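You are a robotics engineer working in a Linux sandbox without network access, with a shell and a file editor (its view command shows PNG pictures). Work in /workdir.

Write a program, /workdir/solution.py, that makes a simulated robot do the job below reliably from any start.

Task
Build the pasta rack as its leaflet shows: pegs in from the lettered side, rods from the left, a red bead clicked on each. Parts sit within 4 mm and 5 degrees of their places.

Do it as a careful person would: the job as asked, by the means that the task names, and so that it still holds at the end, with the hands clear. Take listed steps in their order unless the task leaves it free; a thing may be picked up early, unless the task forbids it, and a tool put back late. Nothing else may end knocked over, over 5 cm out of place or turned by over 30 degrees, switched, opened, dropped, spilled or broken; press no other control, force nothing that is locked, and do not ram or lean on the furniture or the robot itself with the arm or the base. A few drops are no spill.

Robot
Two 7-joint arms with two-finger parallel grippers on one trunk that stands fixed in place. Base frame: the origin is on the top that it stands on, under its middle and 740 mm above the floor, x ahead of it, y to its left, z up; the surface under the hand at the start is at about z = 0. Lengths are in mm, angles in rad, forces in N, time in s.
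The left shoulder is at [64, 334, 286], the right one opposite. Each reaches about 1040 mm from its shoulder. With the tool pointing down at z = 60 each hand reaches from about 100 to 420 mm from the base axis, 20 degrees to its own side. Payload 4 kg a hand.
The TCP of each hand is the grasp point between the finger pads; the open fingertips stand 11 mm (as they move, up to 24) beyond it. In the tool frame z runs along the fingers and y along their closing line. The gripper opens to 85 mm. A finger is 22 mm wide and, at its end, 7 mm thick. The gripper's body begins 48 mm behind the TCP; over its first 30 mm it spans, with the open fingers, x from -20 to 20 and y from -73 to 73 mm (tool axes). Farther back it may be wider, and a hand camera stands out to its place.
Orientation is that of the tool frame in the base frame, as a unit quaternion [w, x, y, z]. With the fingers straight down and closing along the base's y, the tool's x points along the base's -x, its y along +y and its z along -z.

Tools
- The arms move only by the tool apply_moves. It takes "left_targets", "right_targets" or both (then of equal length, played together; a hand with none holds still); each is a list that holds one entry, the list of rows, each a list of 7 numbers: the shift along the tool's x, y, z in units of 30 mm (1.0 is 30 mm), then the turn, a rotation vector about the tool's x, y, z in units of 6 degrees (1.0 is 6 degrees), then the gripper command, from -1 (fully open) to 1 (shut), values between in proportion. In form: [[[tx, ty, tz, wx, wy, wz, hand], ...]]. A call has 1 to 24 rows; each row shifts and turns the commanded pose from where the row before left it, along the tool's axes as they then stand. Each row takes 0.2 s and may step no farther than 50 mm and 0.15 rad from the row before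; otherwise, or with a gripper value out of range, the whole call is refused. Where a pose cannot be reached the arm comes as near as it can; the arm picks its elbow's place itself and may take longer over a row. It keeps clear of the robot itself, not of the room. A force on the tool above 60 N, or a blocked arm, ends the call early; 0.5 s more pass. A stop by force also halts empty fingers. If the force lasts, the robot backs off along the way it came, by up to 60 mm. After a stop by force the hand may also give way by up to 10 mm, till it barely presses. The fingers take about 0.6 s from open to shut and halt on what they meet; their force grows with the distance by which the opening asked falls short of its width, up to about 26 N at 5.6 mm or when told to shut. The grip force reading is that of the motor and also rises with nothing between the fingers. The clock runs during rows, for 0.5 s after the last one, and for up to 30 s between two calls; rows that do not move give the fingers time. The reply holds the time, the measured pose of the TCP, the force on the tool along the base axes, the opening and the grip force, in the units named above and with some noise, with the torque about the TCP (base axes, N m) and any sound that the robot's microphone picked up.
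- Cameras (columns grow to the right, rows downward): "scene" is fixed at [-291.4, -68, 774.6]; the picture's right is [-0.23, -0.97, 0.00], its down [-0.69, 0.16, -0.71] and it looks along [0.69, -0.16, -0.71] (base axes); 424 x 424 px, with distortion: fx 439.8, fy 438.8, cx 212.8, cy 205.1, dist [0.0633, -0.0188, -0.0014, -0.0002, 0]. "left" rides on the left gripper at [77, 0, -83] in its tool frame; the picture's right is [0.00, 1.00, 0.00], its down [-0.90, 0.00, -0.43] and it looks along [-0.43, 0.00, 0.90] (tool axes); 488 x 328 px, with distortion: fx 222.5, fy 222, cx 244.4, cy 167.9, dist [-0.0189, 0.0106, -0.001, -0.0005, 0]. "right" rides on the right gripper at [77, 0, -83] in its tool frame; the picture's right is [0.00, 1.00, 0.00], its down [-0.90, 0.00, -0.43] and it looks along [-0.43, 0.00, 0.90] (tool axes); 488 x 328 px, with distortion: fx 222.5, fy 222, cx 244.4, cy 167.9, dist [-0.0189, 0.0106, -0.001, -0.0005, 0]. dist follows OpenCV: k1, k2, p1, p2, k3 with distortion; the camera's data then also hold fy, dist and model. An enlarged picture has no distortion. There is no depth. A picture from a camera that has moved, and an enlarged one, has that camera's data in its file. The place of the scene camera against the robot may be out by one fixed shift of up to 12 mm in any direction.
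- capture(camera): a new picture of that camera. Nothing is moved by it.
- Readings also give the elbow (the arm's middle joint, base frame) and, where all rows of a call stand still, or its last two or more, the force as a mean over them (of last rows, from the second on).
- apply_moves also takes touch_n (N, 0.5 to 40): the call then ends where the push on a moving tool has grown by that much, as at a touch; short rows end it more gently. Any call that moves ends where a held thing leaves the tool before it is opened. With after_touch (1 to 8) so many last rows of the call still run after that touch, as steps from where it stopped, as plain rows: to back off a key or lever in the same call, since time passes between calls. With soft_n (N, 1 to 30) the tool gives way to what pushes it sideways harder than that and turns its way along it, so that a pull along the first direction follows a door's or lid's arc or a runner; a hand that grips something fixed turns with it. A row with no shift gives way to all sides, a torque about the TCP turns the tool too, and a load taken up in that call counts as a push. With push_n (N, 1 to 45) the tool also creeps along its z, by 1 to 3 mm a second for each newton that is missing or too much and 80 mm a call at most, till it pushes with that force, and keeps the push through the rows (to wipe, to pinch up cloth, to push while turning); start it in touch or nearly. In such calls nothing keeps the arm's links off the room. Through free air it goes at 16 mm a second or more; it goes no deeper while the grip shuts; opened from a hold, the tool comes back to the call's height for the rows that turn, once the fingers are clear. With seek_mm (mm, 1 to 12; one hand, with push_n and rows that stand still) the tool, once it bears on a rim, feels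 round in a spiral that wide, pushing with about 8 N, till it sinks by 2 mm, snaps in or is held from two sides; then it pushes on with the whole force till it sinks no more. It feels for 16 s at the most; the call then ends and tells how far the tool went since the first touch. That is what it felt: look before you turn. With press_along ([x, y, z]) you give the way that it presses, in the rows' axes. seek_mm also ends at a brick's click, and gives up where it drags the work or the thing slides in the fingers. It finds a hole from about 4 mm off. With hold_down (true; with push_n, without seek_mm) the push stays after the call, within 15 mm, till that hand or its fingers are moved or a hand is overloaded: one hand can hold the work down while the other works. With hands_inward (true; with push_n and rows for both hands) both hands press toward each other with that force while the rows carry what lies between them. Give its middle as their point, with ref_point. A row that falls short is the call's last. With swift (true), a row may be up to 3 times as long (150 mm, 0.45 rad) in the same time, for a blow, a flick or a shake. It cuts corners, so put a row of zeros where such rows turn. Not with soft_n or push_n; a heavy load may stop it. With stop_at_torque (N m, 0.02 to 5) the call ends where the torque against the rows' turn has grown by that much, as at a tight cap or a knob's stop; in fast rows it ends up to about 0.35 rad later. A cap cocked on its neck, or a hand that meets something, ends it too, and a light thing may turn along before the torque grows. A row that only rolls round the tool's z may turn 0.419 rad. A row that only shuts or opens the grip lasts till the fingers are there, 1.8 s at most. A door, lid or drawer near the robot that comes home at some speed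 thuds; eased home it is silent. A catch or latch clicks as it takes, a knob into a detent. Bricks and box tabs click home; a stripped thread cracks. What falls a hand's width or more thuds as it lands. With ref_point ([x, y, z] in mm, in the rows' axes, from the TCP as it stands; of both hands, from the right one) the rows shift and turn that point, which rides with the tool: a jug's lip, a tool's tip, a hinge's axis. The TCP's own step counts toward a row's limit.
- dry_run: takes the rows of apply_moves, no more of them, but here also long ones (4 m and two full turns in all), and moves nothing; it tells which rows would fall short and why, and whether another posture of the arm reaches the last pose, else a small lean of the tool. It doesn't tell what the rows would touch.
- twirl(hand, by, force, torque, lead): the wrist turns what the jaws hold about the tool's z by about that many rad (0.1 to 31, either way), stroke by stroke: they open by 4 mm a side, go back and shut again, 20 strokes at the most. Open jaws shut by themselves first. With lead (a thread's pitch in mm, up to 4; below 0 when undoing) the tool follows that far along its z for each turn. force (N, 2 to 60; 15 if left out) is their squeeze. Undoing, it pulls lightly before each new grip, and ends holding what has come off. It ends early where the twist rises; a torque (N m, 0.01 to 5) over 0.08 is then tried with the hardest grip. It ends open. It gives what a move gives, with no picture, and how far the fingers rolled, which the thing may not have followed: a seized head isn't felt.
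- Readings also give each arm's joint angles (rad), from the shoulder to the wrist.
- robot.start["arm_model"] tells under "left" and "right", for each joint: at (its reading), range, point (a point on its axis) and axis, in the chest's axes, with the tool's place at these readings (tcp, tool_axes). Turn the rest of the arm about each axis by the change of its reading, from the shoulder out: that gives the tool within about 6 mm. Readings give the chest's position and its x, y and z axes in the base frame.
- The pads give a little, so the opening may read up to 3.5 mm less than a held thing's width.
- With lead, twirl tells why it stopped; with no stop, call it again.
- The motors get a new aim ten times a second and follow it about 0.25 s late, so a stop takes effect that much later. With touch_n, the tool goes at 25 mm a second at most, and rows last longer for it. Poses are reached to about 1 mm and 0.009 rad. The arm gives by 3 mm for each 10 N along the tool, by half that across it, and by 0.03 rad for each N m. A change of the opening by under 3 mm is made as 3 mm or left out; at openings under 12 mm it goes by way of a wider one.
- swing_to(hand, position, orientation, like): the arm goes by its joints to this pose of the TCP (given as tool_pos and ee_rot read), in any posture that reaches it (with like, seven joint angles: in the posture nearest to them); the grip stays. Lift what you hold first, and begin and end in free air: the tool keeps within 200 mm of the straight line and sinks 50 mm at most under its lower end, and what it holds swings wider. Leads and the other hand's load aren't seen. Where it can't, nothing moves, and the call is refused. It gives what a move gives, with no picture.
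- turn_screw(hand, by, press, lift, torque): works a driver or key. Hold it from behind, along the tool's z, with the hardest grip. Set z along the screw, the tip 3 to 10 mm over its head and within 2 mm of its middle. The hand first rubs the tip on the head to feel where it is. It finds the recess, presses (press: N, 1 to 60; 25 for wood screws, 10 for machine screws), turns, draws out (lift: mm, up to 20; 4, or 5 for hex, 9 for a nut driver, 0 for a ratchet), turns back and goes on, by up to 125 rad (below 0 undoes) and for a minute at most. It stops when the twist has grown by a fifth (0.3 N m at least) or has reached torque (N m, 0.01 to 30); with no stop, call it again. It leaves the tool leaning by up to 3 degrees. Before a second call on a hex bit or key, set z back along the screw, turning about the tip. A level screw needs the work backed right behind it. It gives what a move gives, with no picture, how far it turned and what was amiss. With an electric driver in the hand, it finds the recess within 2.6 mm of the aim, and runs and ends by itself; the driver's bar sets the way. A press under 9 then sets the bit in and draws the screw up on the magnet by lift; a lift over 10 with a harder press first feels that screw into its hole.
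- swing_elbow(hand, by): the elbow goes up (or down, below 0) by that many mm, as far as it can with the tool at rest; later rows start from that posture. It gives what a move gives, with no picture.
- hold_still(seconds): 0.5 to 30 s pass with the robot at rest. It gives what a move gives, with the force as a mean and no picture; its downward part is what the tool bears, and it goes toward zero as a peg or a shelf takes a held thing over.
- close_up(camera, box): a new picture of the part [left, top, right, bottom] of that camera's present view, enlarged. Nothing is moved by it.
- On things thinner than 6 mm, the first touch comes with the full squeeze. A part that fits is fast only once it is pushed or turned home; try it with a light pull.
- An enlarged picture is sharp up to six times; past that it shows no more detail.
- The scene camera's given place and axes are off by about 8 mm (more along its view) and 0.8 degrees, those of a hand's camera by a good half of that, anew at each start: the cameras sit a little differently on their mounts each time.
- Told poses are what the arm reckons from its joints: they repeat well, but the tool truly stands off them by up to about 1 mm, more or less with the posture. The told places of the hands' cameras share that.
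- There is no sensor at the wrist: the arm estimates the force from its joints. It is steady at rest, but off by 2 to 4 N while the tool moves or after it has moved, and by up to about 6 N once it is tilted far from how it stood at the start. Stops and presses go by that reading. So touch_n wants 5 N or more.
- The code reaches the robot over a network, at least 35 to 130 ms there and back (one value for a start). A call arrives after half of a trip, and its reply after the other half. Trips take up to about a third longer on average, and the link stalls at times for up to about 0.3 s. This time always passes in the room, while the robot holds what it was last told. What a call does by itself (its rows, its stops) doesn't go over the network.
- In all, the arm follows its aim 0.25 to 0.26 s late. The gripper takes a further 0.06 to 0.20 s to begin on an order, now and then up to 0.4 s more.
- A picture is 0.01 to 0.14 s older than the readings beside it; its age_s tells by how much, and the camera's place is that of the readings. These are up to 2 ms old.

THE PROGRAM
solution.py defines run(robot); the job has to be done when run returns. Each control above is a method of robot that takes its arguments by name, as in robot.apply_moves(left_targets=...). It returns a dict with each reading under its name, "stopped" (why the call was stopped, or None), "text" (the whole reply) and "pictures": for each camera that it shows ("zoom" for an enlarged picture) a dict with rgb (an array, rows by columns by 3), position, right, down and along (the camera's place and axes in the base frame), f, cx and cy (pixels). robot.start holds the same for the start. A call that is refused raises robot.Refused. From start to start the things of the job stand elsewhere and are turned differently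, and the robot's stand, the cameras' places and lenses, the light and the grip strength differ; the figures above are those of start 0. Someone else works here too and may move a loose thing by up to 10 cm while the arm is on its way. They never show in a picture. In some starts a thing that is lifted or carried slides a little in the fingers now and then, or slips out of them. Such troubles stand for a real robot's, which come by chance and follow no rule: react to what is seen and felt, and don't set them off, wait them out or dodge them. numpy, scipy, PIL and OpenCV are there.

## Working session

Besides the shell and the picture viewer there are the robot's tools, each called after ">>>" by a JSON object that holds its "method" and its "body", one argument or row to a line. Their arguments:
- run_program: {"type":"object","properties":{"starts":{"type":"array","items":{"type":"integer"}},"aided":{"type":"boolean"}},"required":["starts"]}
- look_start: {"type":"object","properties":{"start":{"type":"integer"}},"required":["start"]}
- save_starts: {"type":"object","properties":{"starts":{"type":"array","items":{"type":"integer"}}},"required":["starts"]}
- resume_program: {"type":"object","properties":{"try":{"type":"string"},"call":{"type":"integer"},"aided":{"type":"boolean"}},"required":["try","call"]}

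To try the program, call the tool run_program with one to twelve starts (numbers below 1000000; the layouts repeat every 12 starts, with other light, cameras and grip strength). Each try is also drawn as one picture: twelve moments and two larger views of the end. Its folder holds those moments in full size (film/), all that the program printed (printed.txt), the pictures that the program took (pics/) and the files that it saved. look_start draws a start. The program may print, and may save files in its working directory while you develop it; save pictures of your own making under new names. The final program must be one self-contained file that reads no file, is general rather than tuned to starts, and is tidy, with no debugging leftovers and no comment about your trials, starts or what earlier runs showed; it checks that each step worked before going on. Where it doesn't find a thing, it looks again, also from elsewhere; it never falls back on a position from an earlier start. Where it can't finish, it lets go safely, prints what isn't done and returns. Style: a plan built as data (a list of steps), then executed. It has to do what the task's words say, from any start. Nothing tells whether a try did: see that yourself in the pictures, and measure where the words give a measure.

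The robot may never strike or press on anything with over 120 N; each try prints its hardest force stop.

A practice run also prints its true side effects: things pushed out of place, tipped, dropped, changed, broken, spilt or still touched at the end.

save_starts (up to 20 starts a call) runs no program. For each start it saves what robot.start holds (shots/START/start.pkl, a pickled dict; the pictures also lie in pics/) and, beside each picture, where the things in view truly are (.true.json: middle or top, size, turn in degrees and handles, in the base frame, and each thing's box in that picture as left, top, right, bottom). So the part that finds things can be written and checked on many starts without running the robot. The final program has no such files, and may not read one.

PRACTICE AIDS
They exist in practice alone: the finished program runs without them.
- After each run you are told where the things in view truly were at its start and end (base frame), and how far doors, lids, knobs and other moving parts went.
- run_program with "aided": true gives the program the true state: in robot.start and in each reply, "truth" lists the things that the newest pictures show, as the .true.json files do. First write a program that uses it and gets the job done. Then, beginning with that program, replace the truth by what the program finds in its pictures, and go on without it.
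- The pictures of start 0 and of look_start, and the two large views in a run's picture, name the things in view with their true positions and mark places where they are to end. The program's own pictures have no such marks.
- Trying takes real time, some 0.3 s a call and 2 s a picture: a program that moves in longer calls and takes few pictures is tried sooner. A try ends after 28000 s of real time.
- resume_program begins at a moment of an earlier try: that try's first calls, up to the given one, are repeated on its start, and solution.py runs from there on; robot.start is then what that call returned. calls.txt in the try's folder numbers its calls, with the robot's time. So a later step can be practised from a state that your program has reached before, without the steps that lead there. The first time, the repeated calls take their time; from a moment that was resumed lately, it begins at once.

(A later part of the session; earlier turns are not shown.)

```bash
cd /workdir; cat src/e_rig.py
```

```text
# ------------------------------------------------------------------ driving the robot

OPEN, LONGEST_HOP = 85.0, 0.9
Way = namedtuple("Way", "hand poses trail cost")


class Rig:
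    """The robot's arms and cameras, and what is known of the things round them."""

    def __init__(self, robot):
        self.robot, self.reading, self.heard = robot, robot.start, ""
        chest = pose(robot.start["chest position"], Rotation.from_matrix(np.array(robot.start["chest axes"]).T).as_matrix())
        self.arms = {hand: Arm(robot.start["arm_model"][hand], chest) for hand in HANDS}
        self.mounts = {hand: Loose(np.eye(4), (5, 5, 12, 0.6, 0.6, 0.6)) for hand in HANDS}
        self.lens = {hand: inv(self.tool(hand)) @ View(robot.start["pictures"][hand], None).told for hand in HANDS}
        for lens in self.lens.values():
            lens[1, 3] = 0.0
        self.aim = {hand: self.tool(hand) for hand in HANDS}
        self.bias = {hand: np.eye(4) for hand in HANDS}
        self.asked = {hand: OPEN for hand in HANDS}
        self.load = {hand: None for hand in HANDS}
        self.things, self.walls, self.edges, self.busy = [], [], [], set()
        self.random = np.random.default_rng(0)

    # readings

    def tool(self, hand):
        w, x, y, z = self.reading[hand + "_ee_rot"]
        return pose(self.reading[hand + "_tool_pos"], Rotation.from_quat([x, y, z, w]).as_matrix())

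    def sighted(self, hand):
        """The tool's pose as its camera reckons it."""
        return self.tool(hand) @ self.bias[hand]

    def joints(self, hand):
        return np.array(self.reading[hand + "_joint angles"])

    def opening(self, hand):
        return self.reading[hand + "_grip_width"]

    def force(self, hand):
        return np.array(self.reading[hand + "_wrist_force"])

    def call(self, name, **arguments):
        self.reading = getattr(self.robot, name)(**arguments)
        self.heard += "".join(line for line in self.reading["text"].splitlines() if line.startswith("heard"))
        return self.reading["stopped"]

    # room

    def body(self, hand, q=None):
        """The balls that fill an arm with its load, as it stands or in the given postures."""
        q = self.joints(hand)[None] if q is None else q
        borne = np.vstack([hand_balls(self.opening(hand)), filling_balls(self.load[hand])])
        centres, radii = self.arms[hand].balls(q, borne)
        return np.column_stack([centres.reshape(-1, 3), np.tile(radii, len(q))])

    def fixed(self, hand):
        """The other arm's balls, if it is busy and can't make room."""
        return self.body(other(hand)) if other(hand) in self.busy else NO_BALLS

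    def space(self, hand, opening=None, load=None, things=None, mates=(), partner=NO_BALLS):
        """The room for one arm among things; partner holds the other arm's balls, if it is to count."""
        held = [entry[0] for entry in (load, *self.load.values()) if entry]
        things = [thing for thing in (self.things if things is None else things) if thing not in held]
        boxes, touched = (boxes_of(thing for thing in things if (thing in mates) == wanted) for wanted in (False, True))
        column = self.arms[other(hand)].column
        others = [TRUNK, BEHIND_TRUNK, column, column[-1] + (0, 0, 45, -5), partner]
        opening = self.opening(hand) if opening is None else opening
        return Space(self.arms[hand], hand_balls(opening), filling_balls(load), boxes, touched, self.walls, np.vstack(others))

    def way(self, hand, poses, space, starts=None):
        """The best posture for straight moves through the poses, or None."""
        trail, cost = space.follow(poses, starts)
        if not len(trail):
            return None
        arm = self.arms[hand]
        elbow = arm.balls(trail[:, 0], np.zeros((0, 4)))[0][:, 6]
        cost = cost + (arm.shoulder[2] + arm.upper - elbow[:, 2]) / 300
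        cost = cost + 0.3 * np.abs(trail[:, 0] - self.joints(hand)).max(1) + 0.1 * np.abs(trail[:, 0, [0, 2, 4]]).sum(1)
        return Way(hand, poses, trail[cost.argmin()], cost.min())

    # moves

    def rows(self, hand, poses, step, count=None):
        rows, now = [], self.aim[hand]
        for target in poses:
            far, angle = apart(now, target)
            steps, start = count or int(max(far / step, angle / min(6, step / 4))) + 1, now
            for k in range(steps):
                new = glide(start, target, (k + 1) / steps)
                d = untwist(inv(now) @ new)
                rows.append(([float(v) for v in np.r_[d[:3] / 30, d[3:] / 6, 1 - 2 * self.asked[hand] / OPEN]], new))
                now = new
        return rows

    def play(self, rows, **options):
        """Plays each hand's rows together, and tells why they were stopped, if they were."""
        for k in range(0, len(next(iter(rows.values()))), 24):
            targets = {hand + "_targets": [[row for row, _ in part[k:k + 24]]] for hand, part in rows.items()}
            stopped = self.call("apply_moves", **targets, **options)
            for hand, part in rows.items():
                aim = part[k:k + 24][-1][1]
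                astray = stopped or "push_n" in options or apart(aim, self.tool(hand))[0] > 15
                self.aim[hand] = self.tool(hand) if astray else aim
            if stopped and "left the tool" in stopped:
                raise Trouble("a part slipped out of the fingers")
            if stopped:
                return stopped
        return None

    def slide(self, hand, *poses, step=30, **options):
        """Moves the tool straight through the poses."""
        return self.play({hand: self.rows(hand, poses, step)}, **options)

    def trimmed(self, hand, T):
        """The aim that brings the tool, as its camera reckons it, to T."""
        return T @ inv(self.bias[hand])

    def settle(self, hand, T, point):
        """Moves the tool to T, and shifts it till a point that rides on it is where T puts it."""
        aim = self.trimmed(hand, T)
        for _ in range(4):
            self.slide(hand, aim, step=6)
            error = carry(T, point) - carry(self.sighted(hand), point)
            if np.linalg.norm(error) < 0.55:
                break
            aim = moved(aim, np.clip(error, -3, 3) * 0.8)
        return self.aim[hand]

    def grip(self, hand, opening):
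        self.asked[hand] = opening
        self.play({hand: self.rows(hand, [self.aim[hand]], 30)})
        return self.opening(hand)

    def swing(self, hand, T, q):
        x, y, z, w = Rotation.from_matrix(T[:3, :3]).as_quat()
        stopped = self.call("swing_to", hand=hand, position=[float(v) for v in T[:3, 3]],
                            orientation=[float(v) for v in (w, x, y, z)], like=[float(v) for v in q])
        self.aim[hand] = self.tool(hand) if stopped else T
        return stopped

    def crowding(self, hand, q, balls):
        """How much an arm, in a posture, is in the way of the balls."""
        body = self.body(hand, q[None])
        gaps = ball_gaps(body[:, :3], body[:, 3], balls)
        return np.maximum(BERTH + 15 - gaps[2:], 0).max() + 10 * np.maximum(15 - gaps, 0).max()

    def travel(self, way, clear=NO_BALLS):
        """Takes an arm through free air to a way's first pose; the other arm makes room for it and for the balls given."""
        hand, partner, route = way.hand, other(way.hand), None
        if partner not in self.busy:
            route = self.space(hand, load=self.load[hand]).route(self.joints(hand), way.trail[0], self.random)
            swept = [np.linspace(a, b, int(np.abs(b - a).max() / 0.12) + 2) for a, b in zip(route or [], (route or [])[1:])]
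            needed = np.vstack([self.body(hand, way.trail[::2]), clear])
            self.park(partner, needed, self.body(hand, np.vstack(swept)) if swept else NO_BALLS)
        if not self.reach(hand, way.trail[0], way.poses[0], route):
            raise Trouble("no clear route for the %s arm" % hand)

    def park(self, hand, needed=None, wanted=NO_BALLS):
        """Puts an arm up, out of the way of the needed balls and, if it can be, of the wanted ones; unless it is so already."""
        arm, now = self.arms[hand], self.joints(hand)
        choices = np.array([(a, b * sign, 0 if sign > 0 else np.sign(now[2]) * 2.8, c, now[4] / 2, d, now[6])
                            for a in np.linspace(-2.8, 2.8, 15) for b in (-0.6, -0.3, 0.15, 0.5) for sign in (1, -1)
                            for c in (0.9, 1.5) for d in (1.2, -1.2)])
        space = self.space(hand, load=self.load[hand], partner=self.body(other(hand)))

        def cost(q):
            crowding = 0 if needed is None else self.crowding(hand, q, needed) + min(self.crowding(hand, q, wanted), 60)
            return crowding / 6 + np.abs(q - now).max() + 0.3 * np.abs(q - now).sum()

        if needed is None or cost(now) > 1:
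            choices = choices[(space.clearance(choices) > 29) & (arm.tool(choices)[:, 2, 3] > 400)]
            for q in sorted([*choices] + [now] * (needed is not None), key=cost)[:6]:
                if q is now or self.reach(hand, q, arm.tool(q[None])[0]):
                    return
            raise Trouble("no place to rest the %s arm" % hand)

    def reach(self, hand, q, end, route=None):
        """Brings an arm to a posture, by the given route if that is clear; tells whether it got there."""
        for margins in ((22, BERTH), (22, 20), (12, 8)):
            space = self.space(hand, load=self.load[hand], partner=self.body(other(hand)))
            route = space.route(self.joints(hand), q, self.random, margins, route)
            if route and self.follow(hand, route, end, space):
                return True
            route = None
        return False

    def follow(self, hand, route, end, space):
        """Swings along a route in hops, shorter ones where they are refused; tells whether the arm kept to it."""
        arm, now, longest = self.arms[hand], route[0], LONGEST_HOP
        for corner in route[1:]:
            while now is not corner:
                q = space.hop(now, corner, longest)
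                try:
                    stopped = self.swing(hand, end if q is route[-1] else arm.tool(q[None])[0], q)
                except self.robot.Refused:
                    note("refused", self, hand, q)
                    longest = min(np.abs(q - now).max() / 1.9, 0.25)
                    if longest < 0.03:
                        return False
                    continue
                if stopped:
                    raise Trouble("the %s arm was stopped on its way: %s" % (hand, stopped))
                if np.abs(self.joints(hand) - q).max() > 0.25: note("astray", self, hand, q)
                if np.abs(self.joints(hand) - q).max() > 0.5:
                    return False
                now, longest = q, min(1.3 * longest, LONGEST_HOP)
        return True

    # pictures

    def view(self, picture, hand):
        """The view for a picture just taken, by a hand's camera or else by the fixed one."""
        balls = [self.body(h)[:LIMB_BALLS if h == hand else None] for h in HANDS] + [TRUNK] + [arm.column for arm in self.arms.values()]
        if hand not in HANDS:
            return View(picture, Loose(pose(), np.zeros(6)), balls=np.vstack(balls))
        view = View(picture, self.mounts[hand], hand, self.lens[hand], self.opening(hand), np.vstack(balls))
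        self.bias[hand] = shift(*(inv(self.tool(hand)) @ view.tool)[:3, 3])
        return view

    def would_see(self, hand, points, opening, load=None):
        """Which points, given in the tool's frame, the hand's camera sees past its fingers and its load."""
        lens, whole = self.lens[hand] @ self.mounts[hand].T, View(self.robot.start["pictures"][hand], None)
        shows = whole.inside(whole.pixels(carry(inv(lens), points)), 15)
        boxes = finger_boxes(opening) + (placed_boxes(load[0].shape, load[1]) if load else [])
        return shows & ~behind_boxes(lens[:3, 3], points, boxes, 1.5)

    def look(self, hand, points=None, border=15):
        """A picture from a hand's camera, enlarged to the given points with a border in mm."""
        if points is not None:
            whole = View(self.robot.start["pictures"][hand], None)
            seen = carry(inv(self.tool(hand) @ self.lens[hand] @ self.mounts[hand].T), points)
            uv = whole.pixels(seen)
            uv, pad = uv[uv[:, 0] > -1e3], border * whole.f[0] / max(np.median(seen[:, 2]), 50)
            if len(uv):
                size = np.array([whole.width, whole.height])
                low, high = np.clip(uv.min(0) - pad, 0, size), np.clip(uv.max(0) + pad, 0, size)
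                span = size * np.clip(((high - low) / size).max(), 0.2, 1)
                low = np.clip((low + high - span) / 2, 0, size - span)
                if span[0] < 0.9 * size[0]:
                    box = [int(v) for v in np.r_[low, low + span]]
                    return self.view(self.robot.close_up(camera=hand, box=box)["pictures"]["zoom"], hand)
        return self.view(self.robot.capture(camera=hand)["pictures"][hand], hand)

    def eye(self, hand):
        return carry(self.tool(hand), self.lens[hand][:3, 3])

    def in_view(self, hand, T, q, points, balls):
        """Whether the hand's camera would see all the points from the tool pose T, past the robot and the leaflet."""
        eye = carry(T, self.lens[hand][:3, 3])
        balls = [balls, TRUNK] + [arm.column for arm in self.arms.values()] + ([] if q is None else [self.body(hand, q[None])[:LIMB_BALLS]])
        hidden = behind_balls(eye, points, np.vstack(balls)) | behind_boxes(eye, points, boxes_of(t for t in self.things if t.kind == "leaflet"))
        return not hidden.any() and self.would_see(hand, carry(inv(T), points), self.opening(hand), self.load[hand]).all()

    def vantage(self, hand, points, distances, slopes=(45, 60, 75, 89), avoid=NO_BALLS, dislike=lambda axes, along: 0):
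        """The way to a pose from which the hand's camera sees the points, or None.

        dislike rates the camera's axes and its lines of sight, many at once; the arm keeps clear of the balls to avoid.
        """
        fixed, now, middle = self.fixed(hand), self.tool(hand), (points.min(0) + points.max(0)) / 2
        space = self.space(hand, load=self.load[hand], partner=np.vstack([fixed, avoid + (0, 0, 0, 10)]))
        eyes = [(turn(Z, bearing) @ turn(Y, 90 + slope), distance) for slope in slopes for distance in distances
                for bearing in range(0, 360, 30 if slope < 80 else 360)]
        aims = [(turn(Z, roll) @ turn(X, -14) @ turn(Y, aside) @ inv(self.lens[hand] @ self.mounts[hand].T), abs(aside) / 100)
                for roll in range(0, 360, 45) for aside in (0, -24, 24)]
        poses = np.array([pose(middle) @ T @ shift(z=-distance) for T, distance in eyes])[:, None] @ np.array([T for T, _ in aims])
        costs = np.add.outer([distance / min(distances) for _, distance in eyes], [cost for _, cost in aims])
        poses, stretch, ways = poses.reshape(-1, 4, 4), self.arms[hand].stretch(poses).ravel(), []
        costs = costs.ravel() + stretch + np.linalg.norm(poses[:, :3, 3] - now[:3, 3], axis=1) / 600
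        costs += (3 - (poses[:, :3, :3] * now[:3, :3]).sum((1, 2))) / 5 + dislike((poses @ self.lens[hand])[:, :3, :3], unit(
            middle - (poses @ self.lens[hand])[:, :3, 3]))
        usable = np.nonzero((stretch < 1) & (costs < 50))[0]
        usable = usable[space.tool_clearance(poses[usable]) > 20] if len(usable) else usable
        for k in usable[np.argsort(costs[usable])]:
            way = self.in_view(hand, poses[k], None, points, fixed) and self.way(hand, [poses[k]], space)
            if way and self.in_view(hand, poses[k], way.trail[0], points, fixed):
                ways.append(way._replace(cost=way.cost + 2 * costs[k]))
            if len(ways) == 6:
                break
        return min(ways, key=lambda way: way.cost, default=None)

    def watch(self, hand, points, distances, **options):
        """Brings the hand's camera to where it sees the points, and tells whether there is such a place."""
        way = self.vantage(hand, points, distances, **options)
        if not way:
            return False
        lines = np.linspace(points, carry(way.poses[0], self.lens[hand][:3, 3]), 8).reshape(-1, 3)
        self.travel(way, np.column_stack([lines, np.full(len(lines), 10)]))
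        self.call("hold_still", seconds=0.5)
        return True
```

```bash
cd /workdir; cat src/f_plan.py
```

```text
# ------------------------------------------------------------------ the plan

Step = namedtuple("Step", "name kind action seat way depth mates", defaults=(None, None, None, ()))
ROD_FIRST, ROD_LEAD = 122.0, 62.0


def leaflet_steps():
    """The steps in the leaflet's order.

    Each gives a part's seat in the foot's frame, its way in (in its own frame), how far that goes,
    and the parts that it goes onto. A rod is threaded halfway, and fed home with a new grip.
    """
    sides, bars = (("left", -SOCKET_X), ("right", SOCKET_X)), ("left cross bar", "right cross bar")
    bar_z = SOCKET_FLOOR + POST_LENGTH - BAR_SINK
    rod_z, face = bar_z + BAR_HOLE_Z, SOCKET_X + BAR_SIDE
    steps = [Step(side + " post", "post", "sink", shift(x, 0, SOCKET_FLOOR), -Z, SOCKET_TOP - SOCKET_FLOOR, ("foot",)) for side, x in sides]
    steps += [Step(side + " peg", "peg", "thread", facing((x, -SOCKET_SIDE, PEG_Z), Y, Z), Z, PEG_SHANK, ("foot",)) for side, x in sides]
    steps += [Step(side + " cross bar", "bar", "sink", shift(x, 0, bar_z), -Z, BAR_SINK, (side + " post",)) for side, x in sides]
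    for n, y in enumerate(BAR_HOLES, 1):
        home = facing((-face, y, rod_z), X, Z)
        steps += [Step("rod %d" % n, "rod", "thread", home @ shift(z=ROD_FIRST - ROD_SHAFT), Z, ROD_FIRST, bars[:1]),
                  Step("rod %d" % n, "rod", "feed", home, Z, ROD_SHAFT - 2 * SOCKET_X, bars[1:])]
    steps += [Step("bead %d" % n, "bead", "click", facing((ROD_SHAFT - face - BEAD_SINK, y, rod_z), X, Z), -Z, BEAD_SINK, ("rod %d" % n,))
              for n, y in enumerate(BAR_HOLES, 1)]
    return steps


FITTINGS = leaflet_steps()
PLAN = [Step("look at the table", None, "survey"), Step("foot", "foot", "stand"), *FITTINGS, Step("last look", None, "check")]


# ------------------------------------------------------------------ grasps

Grasp = namedtuple("Grasp", "G width tilt cost")
Grip = namedtuple("Grip", "closing width depth points")

GRIPS = {"foot": [Grip(X, 42, 16, [(x, 0, 39) for x in (-SOCKET_X, SOCKET_X)])],
         "post": [Grip(closing, width, 12, [(0, 0, z) for z in (100, 75, 130, 165, 45, 195)]) for closing, width in ((Y, 30), (X, 18))],
         "bar": [Grip(X, 28, 14, [(0, y, 30) for y in (0, -12, 12)]), Grip(Z, 43, 12, [(0, y, 21.5) for y in (-45, 45)])],
         "peg": [Grip(Y, 16, 6, [(0, 0, -14)])],
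         "rod": [Grip(Y, 10, 9, [(0, 0, z) for z in (124, 165, 22, 240)])],
         "bead": [Grip(Y, 22, 9, [(0, 0, 12)])]}
SYMMETRY = {"foot": 1, "post": 2, "bar": 2, "peg": 18, "rod": 18, "bead": 18}
RESTING = {"foot": pose(), "post": facing((0, 0, 9), X, Z), "bar": pose(), "bead": pose(),
           "peg": facing((0, 0, 8), X, Z), "rod": facing((0, 0, 10), X, Z)}
TILTS = (0, 15, -15, 27, -27, 38, -38, 47, -47, 55, -55)
BEST_TILT = {"post": 45, "peg": 30, "bar": 15, "rod": 55, "bead": 0}
GAPE, HEAD_ROOM, ROD_DIP = 12.0, 1.5, 1.06
STANDOFF = {"post": 12.0, "peg": 8.0, "bar": 12.0, "rod": 9.0, "bead": 30.0}
LANDMARKS = {"post": [(0, 0, -10), (0, 0, 10)], "bar": [(0, -105, BAR_HEIGHT), (0, 105, BAR_HEIGHT)], "bead": [(0, 0, -28)],
             "peg": [(0, 0, PEG_SHANK + 8), (0, 0, PEG_SHANK - 10)], "rod": [(0, -20, ROD_SHAFT + 8), (0, 0, ROD_SHAFT), (0, 20, ROD_SHAFT + 8)]}


def alike(kind, T):
    """The poses in which a part is just as it is in T."""
    return [T @ turn(Z, 360 * k / SYMMETRY[kind]) for k in range(SYMMETRY[kind])]


def can_roll(kind, T):
    return SYMMETRY[kind] > 2 and abs(T[2, 2]) < 0.5


def squared(kind, T):
    """T, or for a round part that lies on its side the like pose whose x points up."""
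    return facing(T[:3, 3], T[:3, 2], Z) if can_roll(kind, T) else T


def leaning(point, down, toward, tilt, camera, depth, width):
    """The tool's pose with its fingers leaning from down to toward and pinching the point.

    Their lowest corner lies depth beyond the point; camera tells on which side that is.
    """
    sine, cosine, sign = np.sin(np.radians(abs(tilt))), np.cos(np.radians(tilt)), np.sign(tilt) or 1
    z, x = cosine * down + sign * sine * toward, cosine * toward - sign * sine * down
    behind = depth * sine / cosine
    ahead = min(depth * cosine / max(sine, 1e-6), 22 / cosine - behind)
    corner = np.array(point, float) + depth * down - sign * (ahead - behind) / 2 * toward
    return facing(corner + sign * 11 * x - tip_reach(width) * z, z, camera * x)


def grasps(kind, T, roll=0):
    """The ways to take a part that rests at T, with the tool's pose in the part's squared frame, rolled about its z."""
    T, middle, found = squared(kind, T), Thing(kind, pose()).middle, []
    up = np.round(T[2, :3])
    for closing, width, depth, points in GRIPS[kind]:
        if closing @ up != 0:
            continue
        balls, boxes = hand_balls(width + GAPE), placed_boxes(SHAPES[kind], pose())
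        lowest = 2 + (width / 2 + GAPE / 2 + 5) * np.sin(np.radians(abs(roll)))
        for point, tilt, camera in itertools.product(points, TILTS, (1, -1)):
            G = leaning(point, -up, np.cross(up, closing), tilt, camera, min(depth, carry(T, point)[2] - lowest), width)
            if point[2] < 0:
                G = moved(G, -max(carry(G, balls[:, :3])[balls[:, 3] < 4, 2].max() + 3.8 + HEAD_ROOM, 0) * Z)
            if min(box_gaps(box, carry(G, balls[:, :3]), balls[:, 3]).min() for box in boxes) > 1:
                cost = np.linalg.norm((point - middle) * (1 - up ** 2)) / 100 + abs(roll) / 8
                found.append(Grasp(turn(Z, roll) @ G, width, abs(tilt), cost))
    return found


def tool_path(step, seat, G):
    """The tool's poses from before the entry to the seat, and back off the seated part."""
    before = seat @ pose(-step.way * (step.depth + STANDOFF[step.kind] + 20))
    return [before @ G, seat @ G, seat @ G @ shift(z=-45)]


class Planner:
    """Chooses hands, grasps and places for the rig."""

    def __init__(self, rig):
        self.rig = rig

    def in_sight(self, hand, kind, grasp):
        """Whether the hand's camera sees what it must while it fits a part held like that."""
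        shows = self.rig.would_see(hand, carry(inv(grasp.G), LANDMARKS[kind]), grasp.width)
        return shows.any() if kind == "bar" else shows.all()

    def fittings(self, step, target, rest, things):
        """Likely ways to fit a part that rests like that: (cost, hand, grasp, seat), best first."""
        found, seats = [], alike(step.kind, target)
        for hand in HANDS:
            if step.kind == "bead" and not self.pressing(other(hand), target @ shift(z=BEAD_SINK - ROD_SHAFT - ROD_HEAD), things):
                continue
            spaces = {}
            for grasp in grasps(step.kind, rest):
                if not self.in_sight(hand, step.kind, grasp):
                    continue
                paths = np.array([tool_path(step, seat, grasp.G) for seat in seats])
                stretch = self.rig.arms[hand].stretch(paths).max(1)
                good = np.nonzero((stretch < 1) & (paths[:, 0, 2, 2] < 0.3))[0]
                if len(good):
                    if grasp.width not in spaces:
                        spaces[grasp.width] = self.rig.space(hand, grasp.width + GAPE / 2, things=things)
                    room = spaces[grasp.width].tool_clearance(paths[good].reshape(-1, 4, 4)).reshape(-1, 3).min(1)
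                    cost = stretch[good] + np.maximum(8 - room, 0) / 8 + abs(grasp.tilt - BEST_TILT[step.kind]) / 25
                    cost += grasp.cost / 2 + (1 + paths[good, 0, 2, 2]) / 2
                    found += [(c, hand, grasp, seats[k]) for c, k, r in zip(cost, good, room) if r > 0.5]
        return sorted(found, key=lambda entry: entry[0])

    def fit_way(self, step, hand, grasp, seat, things, rack, partner=NO_BALLS):
        load = (Thing(step.kind, seat), inv(grasp.G))
        path = tool_path(step, seat, grasp.G)
        way = self.rig.way(hand, path[:2], self.rig.space(hand, grasp.width, load, things, rack, partner))
        bare = self.rig.space(hand, grasp.width + GAPE / 2, things=things, partner=partner)
        return way and self.rig.way(hand, path[1:], bare, way.trail[-1:]) and way

    def pick_way(self, hand, thing, T, grasp, things):
        """The way down to a thing that lies at T and up again with it."""
        at = T @ grasp.G
        space = self.rig.space(hand, grasp.width + GAPE, things=[t for t in things if t is not thing], partner=self.rig.fixed(hand))
        if self.rig.arms[hand].stretch(at) < 1 and space.tool_clearance([at])[0] > 0:
            for back in (-at[:3, 2] * 55 + 25 * Z, 70 * Z):
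                way = self.rig.way(hand, [moved(at, back), at, moved(at, 70 * Z)], space)
                if way:
                    return way
        return None

    def lies(self, thing):
        square = squared(thing.kind, thing.T)
        return [T for T in alike(thing.kind, square) if T[2, :3] @ square[2, :3] > 0.999]

    def direct(self, step, target, thing, things, rack, tries=4):
        """The best way to take the thing from where it lies straight to its seat: (cost, pick, its pose, grasp), or None."""
        things, found, picks = [t for t in things if t is not thing], [], {}
        options = [(cost + self.rig.arms[hand].stretch(T @ grasp.G), hand, grasp, seat, k, T)
                   for cost, hand, grasp, seat in self.fittings(step, target, thing.T, things)
                   for k, T in enumerate(self.lies(thing))]
        failed = set()
        for cost, hand, grasp, seat, k, T in sorted(options, key=lambda option: option[0]):
            if (hand, id(grasp), id(seat)) in failed:
                continue
            if (hand, id(grasp), k) not in picks:
                picks[hand, id(grasp), k] = self.pick_way(hand, thing, T, grasp, things)
            pick = picks[hand, id(grasp), k]
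            way = pick and self.fit_way(step, hand, grasp, seat, things, rack, self.rig.fixed(hand))
            if way:
                spun = inv(target) @ seat
                found.append((cost + (pick.cost + way.cost) / 2, pick, T @ inv(spun), grasp._replace(G=spun @ grasp.G)))
            elif pick:
                failed.add((hand, id(grasp), id(seat)))
            if len(found) == tries:
                break
        return min(found, key=lambda entry: entry[0], default=None)

    def feeding(self, rod, target, things):
        """The way to grip a half threaded rod near its tip and feed it home, with the grasp; or None."""
        rig, ways = self.rig, []
        things = [t for t in things if t is not rod]
        for hand, tilt, roll in itertools.product(HANDS, (42, 35, 27), (0, 12, -12)):
            grasp = Grasp(turn(Z, roll) @ leaning((0, 0, ROD_SHAFT - ROD_LEAD), -X, Z, tilt, 1, 9, 10), 10, tilt, 0)
            at, home = rod.T @ grasp.G, target @ grasp.G
            space = rig.space(hand, grasp.width + GAPE, things=things, partner=rig.fixed(hand))
            way = rig.way(hand, [moved(at, 55 * Z), at, home, moved(home, 55 * Z)], space)
            ways += [(way.cost + abs(roll) / 12 + (42 - tilt) / 15, way, grasp)] if way else []
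        return min(ways, key=lambda entry: entry[0])[1:] if ways else None

    def pressing(self, hand, end, things, avoid=NO_BALLS):
        """The way for shut fingertips to press on a round end, along the z of its pose; or None."""
        rig = self.rig
        things = [t for t in things if t.kind != "rod" or np.linalg.norm(carry(t.T, -ROD_HEAD * Z) - end[:3, 3]) > 20]
        space = rig.space(hand, 0, things=things, partner=np.vstack([rig.fixed(hand), avoid]))
        leans = [(lean, roll) for lean in (0, 25, -25, 40, -40, 55, -55) for roll in range(0, 360, 20)]
        poses = np.array([end @ turn(Z, roll) @ shift(z=-3.8) @ turn(Y, lean) @ shift(7.5 * np.sign(lean), 0, 3.5 - tip_reach(0))
                          for lean, roll in leans])
        stretch = np.maximum(*(rig.arms[hand].stretch(pose(-way * end[:3, 2]) @ poses) for way in (0, 40)))
        costs, ways = stretch + np.abs(leans)[:, 0] / 80 + (1 + poses[:, 2, 2]) / 2, []
        for k in np.argsort(costs):
            back = moved(poses[k], -35 * end[:3, 2])
            if stretch[k] < 1 and rig.would_see(hand, carry(inv(back) @ end, [(0, 0, 0), (0, 0, 15)]), 0).all():
                way = rig.way(hand, [back, moved(poses[k], -3 * end[:3, 2])], space)
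                ways += [way._replace(poses=[back, poses[k]], cost=way.cost + 2 * costs[k])] if way else []
            if len(ways) == 4:
                break
        return min(ways, key=lambda way: way.cost, default=None)

    def picks(self, thing, things, count=6):
        """For each hand, some of the plainest ways to pick a thing up: (cost, way, pose, grasp)."""
        found, rolls = [], (0, 12, -12) if can_roll(thing.kind, thing.T) else (0,)
        for hand in HANDS:
            options = [(self.rig.arms[hand].stretch(T @ grasp.G) + grasp.tilt / 40 + grasp.cost, T, grasp)
                       for roll in rolls for grasp in grasps(thing.kind, thing.T, roll) for T in self.lies(thing)[::3]]
            ways = ((cost, self.pick_way(hand, thing, T, grasp, things), T, grasp)
                    for cost, T, grasp in sorted(options, key=lambda option: option[0]))
            found += itertools.islice(((cost + way.cost / 2, way, T, grasp) for cost, way, T, grasp in ways if way), count)
        return sorted(found, key=lambda entry: entry[0])

    def gaps(self, thing, poses, things):
        """How far the thing, at each pose, would be from the things, the robot's stands and the table's edges."""
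        balls = filling_balls((thing, pose()))
        centres, radii = balls[:, :3] @ poses[:, :3, :3].transpose(0, 2, 1) + poses[:, None, :3, 3], balls[:, 3]
        gaps = [box_gaps(box, centres, radii) for box in boxes_of(t for t in things if t is not thing)]
        gaps += [np.linalg.norm(centres[..., :2] - ball[:2], axis=-1) - ball[3] - radii - 15
                 for ball in (*TRUNK[:6], *(arm.column[0] for arm in self.rig.arms.values()))]
        gaps += [offset - centres @ normal - radii - 25 for normal, offset in self.rig.walls + self.rig.edges]
        return np.min(gaps, axis=0).min(1)

    def put_way(self, hand, thing, T, grasp, things):
        at, others = T @ grasp.G, [t for t in things if t is not thing]
        partner = self.rig.fixed(hand)
        way = self.rig.way(hand, [moved(at, 70 * Z), at], self.rig.space(hand, grasp.width + GAPE, things=others, partner=partner))
        laden = self.rig.space(hand, grasp.width, (thing, inv(grasp.G)), others, partner=partner)
        return way if way and laden.clearance(way.trail[:1])[0] > 0 else None

    def spots(self, thing, T, keep_clear):
        """Free places on the table for a thing that rests as it does at T, and a cost for each."""
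        if thing.kind == "rod":
            T = turn(unit(np.cross(Z, T[:3, 2])), ROD_DIP + np.degrees(np.arcsin(T[2, 2]))) @ T
        rest = moved(T, -np.r_[Thing(thing.kind, T).middle[:2], Thing(thing.kind, T).bottom])
        poses = np.array([on_table(x, y, yaw) @ rest for x in range(60, 760, 45) for y in range(-720, 721, 45)
                          for yaw in range(0, 360, 30)])
        gaps = self.gaps(thing, poses, self.rig.things + keep_clear)
        return poses[gaps > 25], np.maximum(70 - gaps[gaps > 25], 0) / 45

    def detour(self, thing, keep_clear, finals=None, suits=lambda T: True, picks=None):
        """A way to set the thing down where it suits: (pick, its pose, grasp, new pose), or None.

        finals lists the (hand, grasp) by which it should be easy to take from there.
        """
        options = []
        for cost, pick, T, grasp in picks or self.picks(thing, self.rig.things):
            poses, costs = self.spots(thing, T, keep_clear)
            stretch = self.rig.arms[pick.hand].stretch(poses @ grasp.G)
            onward = np.min([self.rig.arms[hand].stretch(poses @ final.G) for hand, final in finals], 0) if finals else 0 * stretch
            costs = cost + costs + 2 * stretch + 2 * onward + np.linalg.norm(poses[:, :3, 3] - T[:3, 3], axis=1) / 500
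            costs += 0.3 * (1 - (poses[:, :3, :3] * T[:3, :3]).sum((1, 2)) / 3) + self.rig.random.random(len(poses)) * 0.3
            good = np.nonzero((stretch < 1) & (onward < 1))[0]
            options += [(costs[k], pick, T, grasp, poses[k]) for k in good[np.argsort(costs[good])[:25]]]
        for cost, pick, T, grasp, spot in sorted(options, key=lambda option: option[0])[:80]:
            if self.put_way(pick.hand, thing, spot, grasp, self.rig.things) and suits(spot):
                return pick, T, grasp, spot
        return None

    def staging(self, step, target, thing, things, rack, keep_clear):
        """A detour after which the thing can go straight to its seat, among the things that will be there then."""
        others = [t for t in things if t is not thing]
        finals = list({id(grasp): (hand, grasp) for _, hand, grasp, _ in self.fittings(step, target, thing.T, others)}.values())
        return finals and self.detour(thing, keep_clear, finals, lambda T: self.direct(step, target, Thing(thing.kind, T), others, rack, 1))


# ------------------------------------------------------------------ choosing where to build

def site(foot, margin=0):
    """The room on the table that the foot and the work on its pegs need."""
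    shape = Shape().bulk((0, 0, 30), (300 + 2 * margin, 130 + 2 * margin, 60))
    for x in (-SOCKET_X, SOCKET_X):
        shape.bulk((x, -95, 30), (50 + 2 * margin, 70 + 2 * margin, 60))
    return Thing("site", foot, shape)


def rack_before(step, foot):
    """The rack as it should stand on a foot at that pose when a step begins."""
    earlier = itertools.takewhile(lambda s: s is not step, FITTINGS)
    return {"foot": Thing("foot", foot), **{s.name: Thing(s.kind, foot @ s.seat) for s in earlier}}


class Rehearsal:
    """Plays the job through in thought, to find a place for the foot at which all steps can be done."""

    def __init__(self, planner, foot):
        self.planner, self.rig, self.foot = planner, planner.rig, foot
        self.fixed = [thing for thing in self.rig.things if thing.kind in ("leaflet", "rest")]
        self.parts = [thing for thing in self.rig.things if thing is not foot and thing not in self.fixed]

    def stage(self, step, T, parts):
        """The things on the table and the rack's parts when a step begins, with those of the loose parts that are still left."""
        rack = rack_before(step, T)
        later = {s.kind for s in FITTINGS if s.name not in rack}
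        return self.fixed + list(rack.values()) + [part for part in parts if part.kind in later], list(rack.values())

    def uncovered(self, T):
        return [part for part in self.parts if overlap(part, site(T)) < -10]

    def feasible(self, step, T):
        """Whether the step can be done at all with the foot at T."""
        target, (things, rack) = T @ step.seat, self.stage(step, T, [])
        if step.action == "feed":
            return bool(self.planner.feeding(rack[-1], target, things))
        return any(self.planner.fit_way(step, hand, grasp, seat, things, rack)
                   for _, hand, grasp, seat in self.planner.fittings(step, target, RESTING[step.kind], things)[:60])

    def effort(self, T):
        """A cost for doing the job with the foot at T, which counts the parts that must be moved or regripped."""
        total, spare = 0, self.uncovered(T)
        for kind in STANDOFF:
            steps = [step for step in FITTINGS if step.kind == kind and step.action != "feed"]
            for step, part in itertools.zip_longest(steps, [part for part in spare if part.kind == kind]):
                found = part and self.planner.direct(step, T @ step.seat, part, *self.stage(step, T, spare), 1)
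                total += min(found[0], 7) if found else 10
        return total

    def ways_to_move(self, T, picks):
        things, rack = self.stage(FITTINGS[0], T, self.uncovered(T))
        return [(cost + put.cost / 2, pick, lie, grasp) for cost, pick, lie, grasp in picks
                for put in [self.planner.put_way(pick.hand, rack[0], T, grasp, things)] if put]

    def clearing(self, T):
        """The next part that is in the way of a rack at T, or would be shut in by it, with a detour for it; or None."""
        spare = self.uncovered(T)
        for part in self.parts:
            step = [step for step in FITTINGS if step.kind == part.kind and step.action != "feed"][-1]
            things, rack = self.stage(step, T, spare)
            if part not in spare or not self.planner.picks(part, rack, 1):
                detour = self.planner.staging(step, T @ step.seat, part, things, rack, [site(T, 50)]) or self.planner.detour(part, [site(T, 80)])
                if detour:
                    return part, detour
        return None

    def places(self):
        """Free places for the foot, first those across the robot's front that cover few parts and turn their left to the rods."""
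        poses = np.array([on_table(x, y, yaw) for x in range(180, 520, 30) for y in range(-330, 331, 30) for yaw in range(0, 360, 10)
                          if abs(np.cos(np.radians(yaw))) < 0.8])
        stays = self.fixed + [part for part in self.parts if part.kind == "rod"]
        poses = poses[self.planner.gaps(site(pose()), poses, stays) > 20]
        rods = np.mean([part.middle for part in self.parts if part.kind == "rod"], 0)
        costs = 6 * poses[:, 0, 0] ** 2 + ((poses[:, :2, 3] - (340, 0)) ** 2 / (120 ** 2, 220 ** 2)).sum(1)
        costs += np.linalg.norm(poses[:, :3, 3] - 300 * poses[:, :3, 0] - rods, axis=1) / 300
        for part in self.parts:
            points = (np.linalg.inv(poses)[:, None] @ np.insert(carry(part.T, corners(part.shape)), 3, 1, 1)[..., None])[..., :2, 0]
            costs += 0.5 * ((points.min(1) < (160, 75)) & (points.max(1) > (-160, -110))).all(1)
        while np.isfinite(costs.min()):
            T = poses[costs.argmin()]
            costs[costs.argmin()] = np.inf
            costs += 1.5 * np.exp(-((poses[:, :2, 3] - T[:2, 3]) ** 2).sum(1) / 50 ** 2 - ((poses[:, :2, 0] - T[:2, 0]) ** 2).sum(1) / 0.25 ** 2)
            yield T

    def best_place(self):
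        """Where the foot should stand; the steps must stay feasible if it creeps a little from there."""
        picks, found, hardest = self.planner.picks(self.foot, self.fixed, 12), [], list(FITTINGS[::-1])
        for count, T in enumerate(itertools.chain([self.foot.T], itertools.islice(self.places(), 400))):
            if len(found) >= 5 or found and count > 80:
                break
            if count and not self.ways_to_move(T, picks):
                continue
            for creep in ((0, 0, 0), (8, 8, 1.5), (-8, -8, -1.5)):
                failed = next((k for k, step in enumerate(hardest) if not self.feasible(step, T @ on_table(*creep))), None)
                if failed is not None:
                    hardest.insert(0, hardest.pop(failed))
                    break
            if failed is None or any(creep):
                found.append((self.effort(T) + (T[1, 3] / 130) ** 2 + 6 * (count > 0) + 20 * (failed is not None), T))
            note("site", (count, untwist(T)[[0, 1, 5]].round(), hardest[0].name if failed is not None else "", creep, found[-1][0] if found and found[-1][1] is T else None, len(self.parts) - len(self.uncovered(T))))
        return min(found, key=lambda entry: entry[0])[1] if found else None
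```

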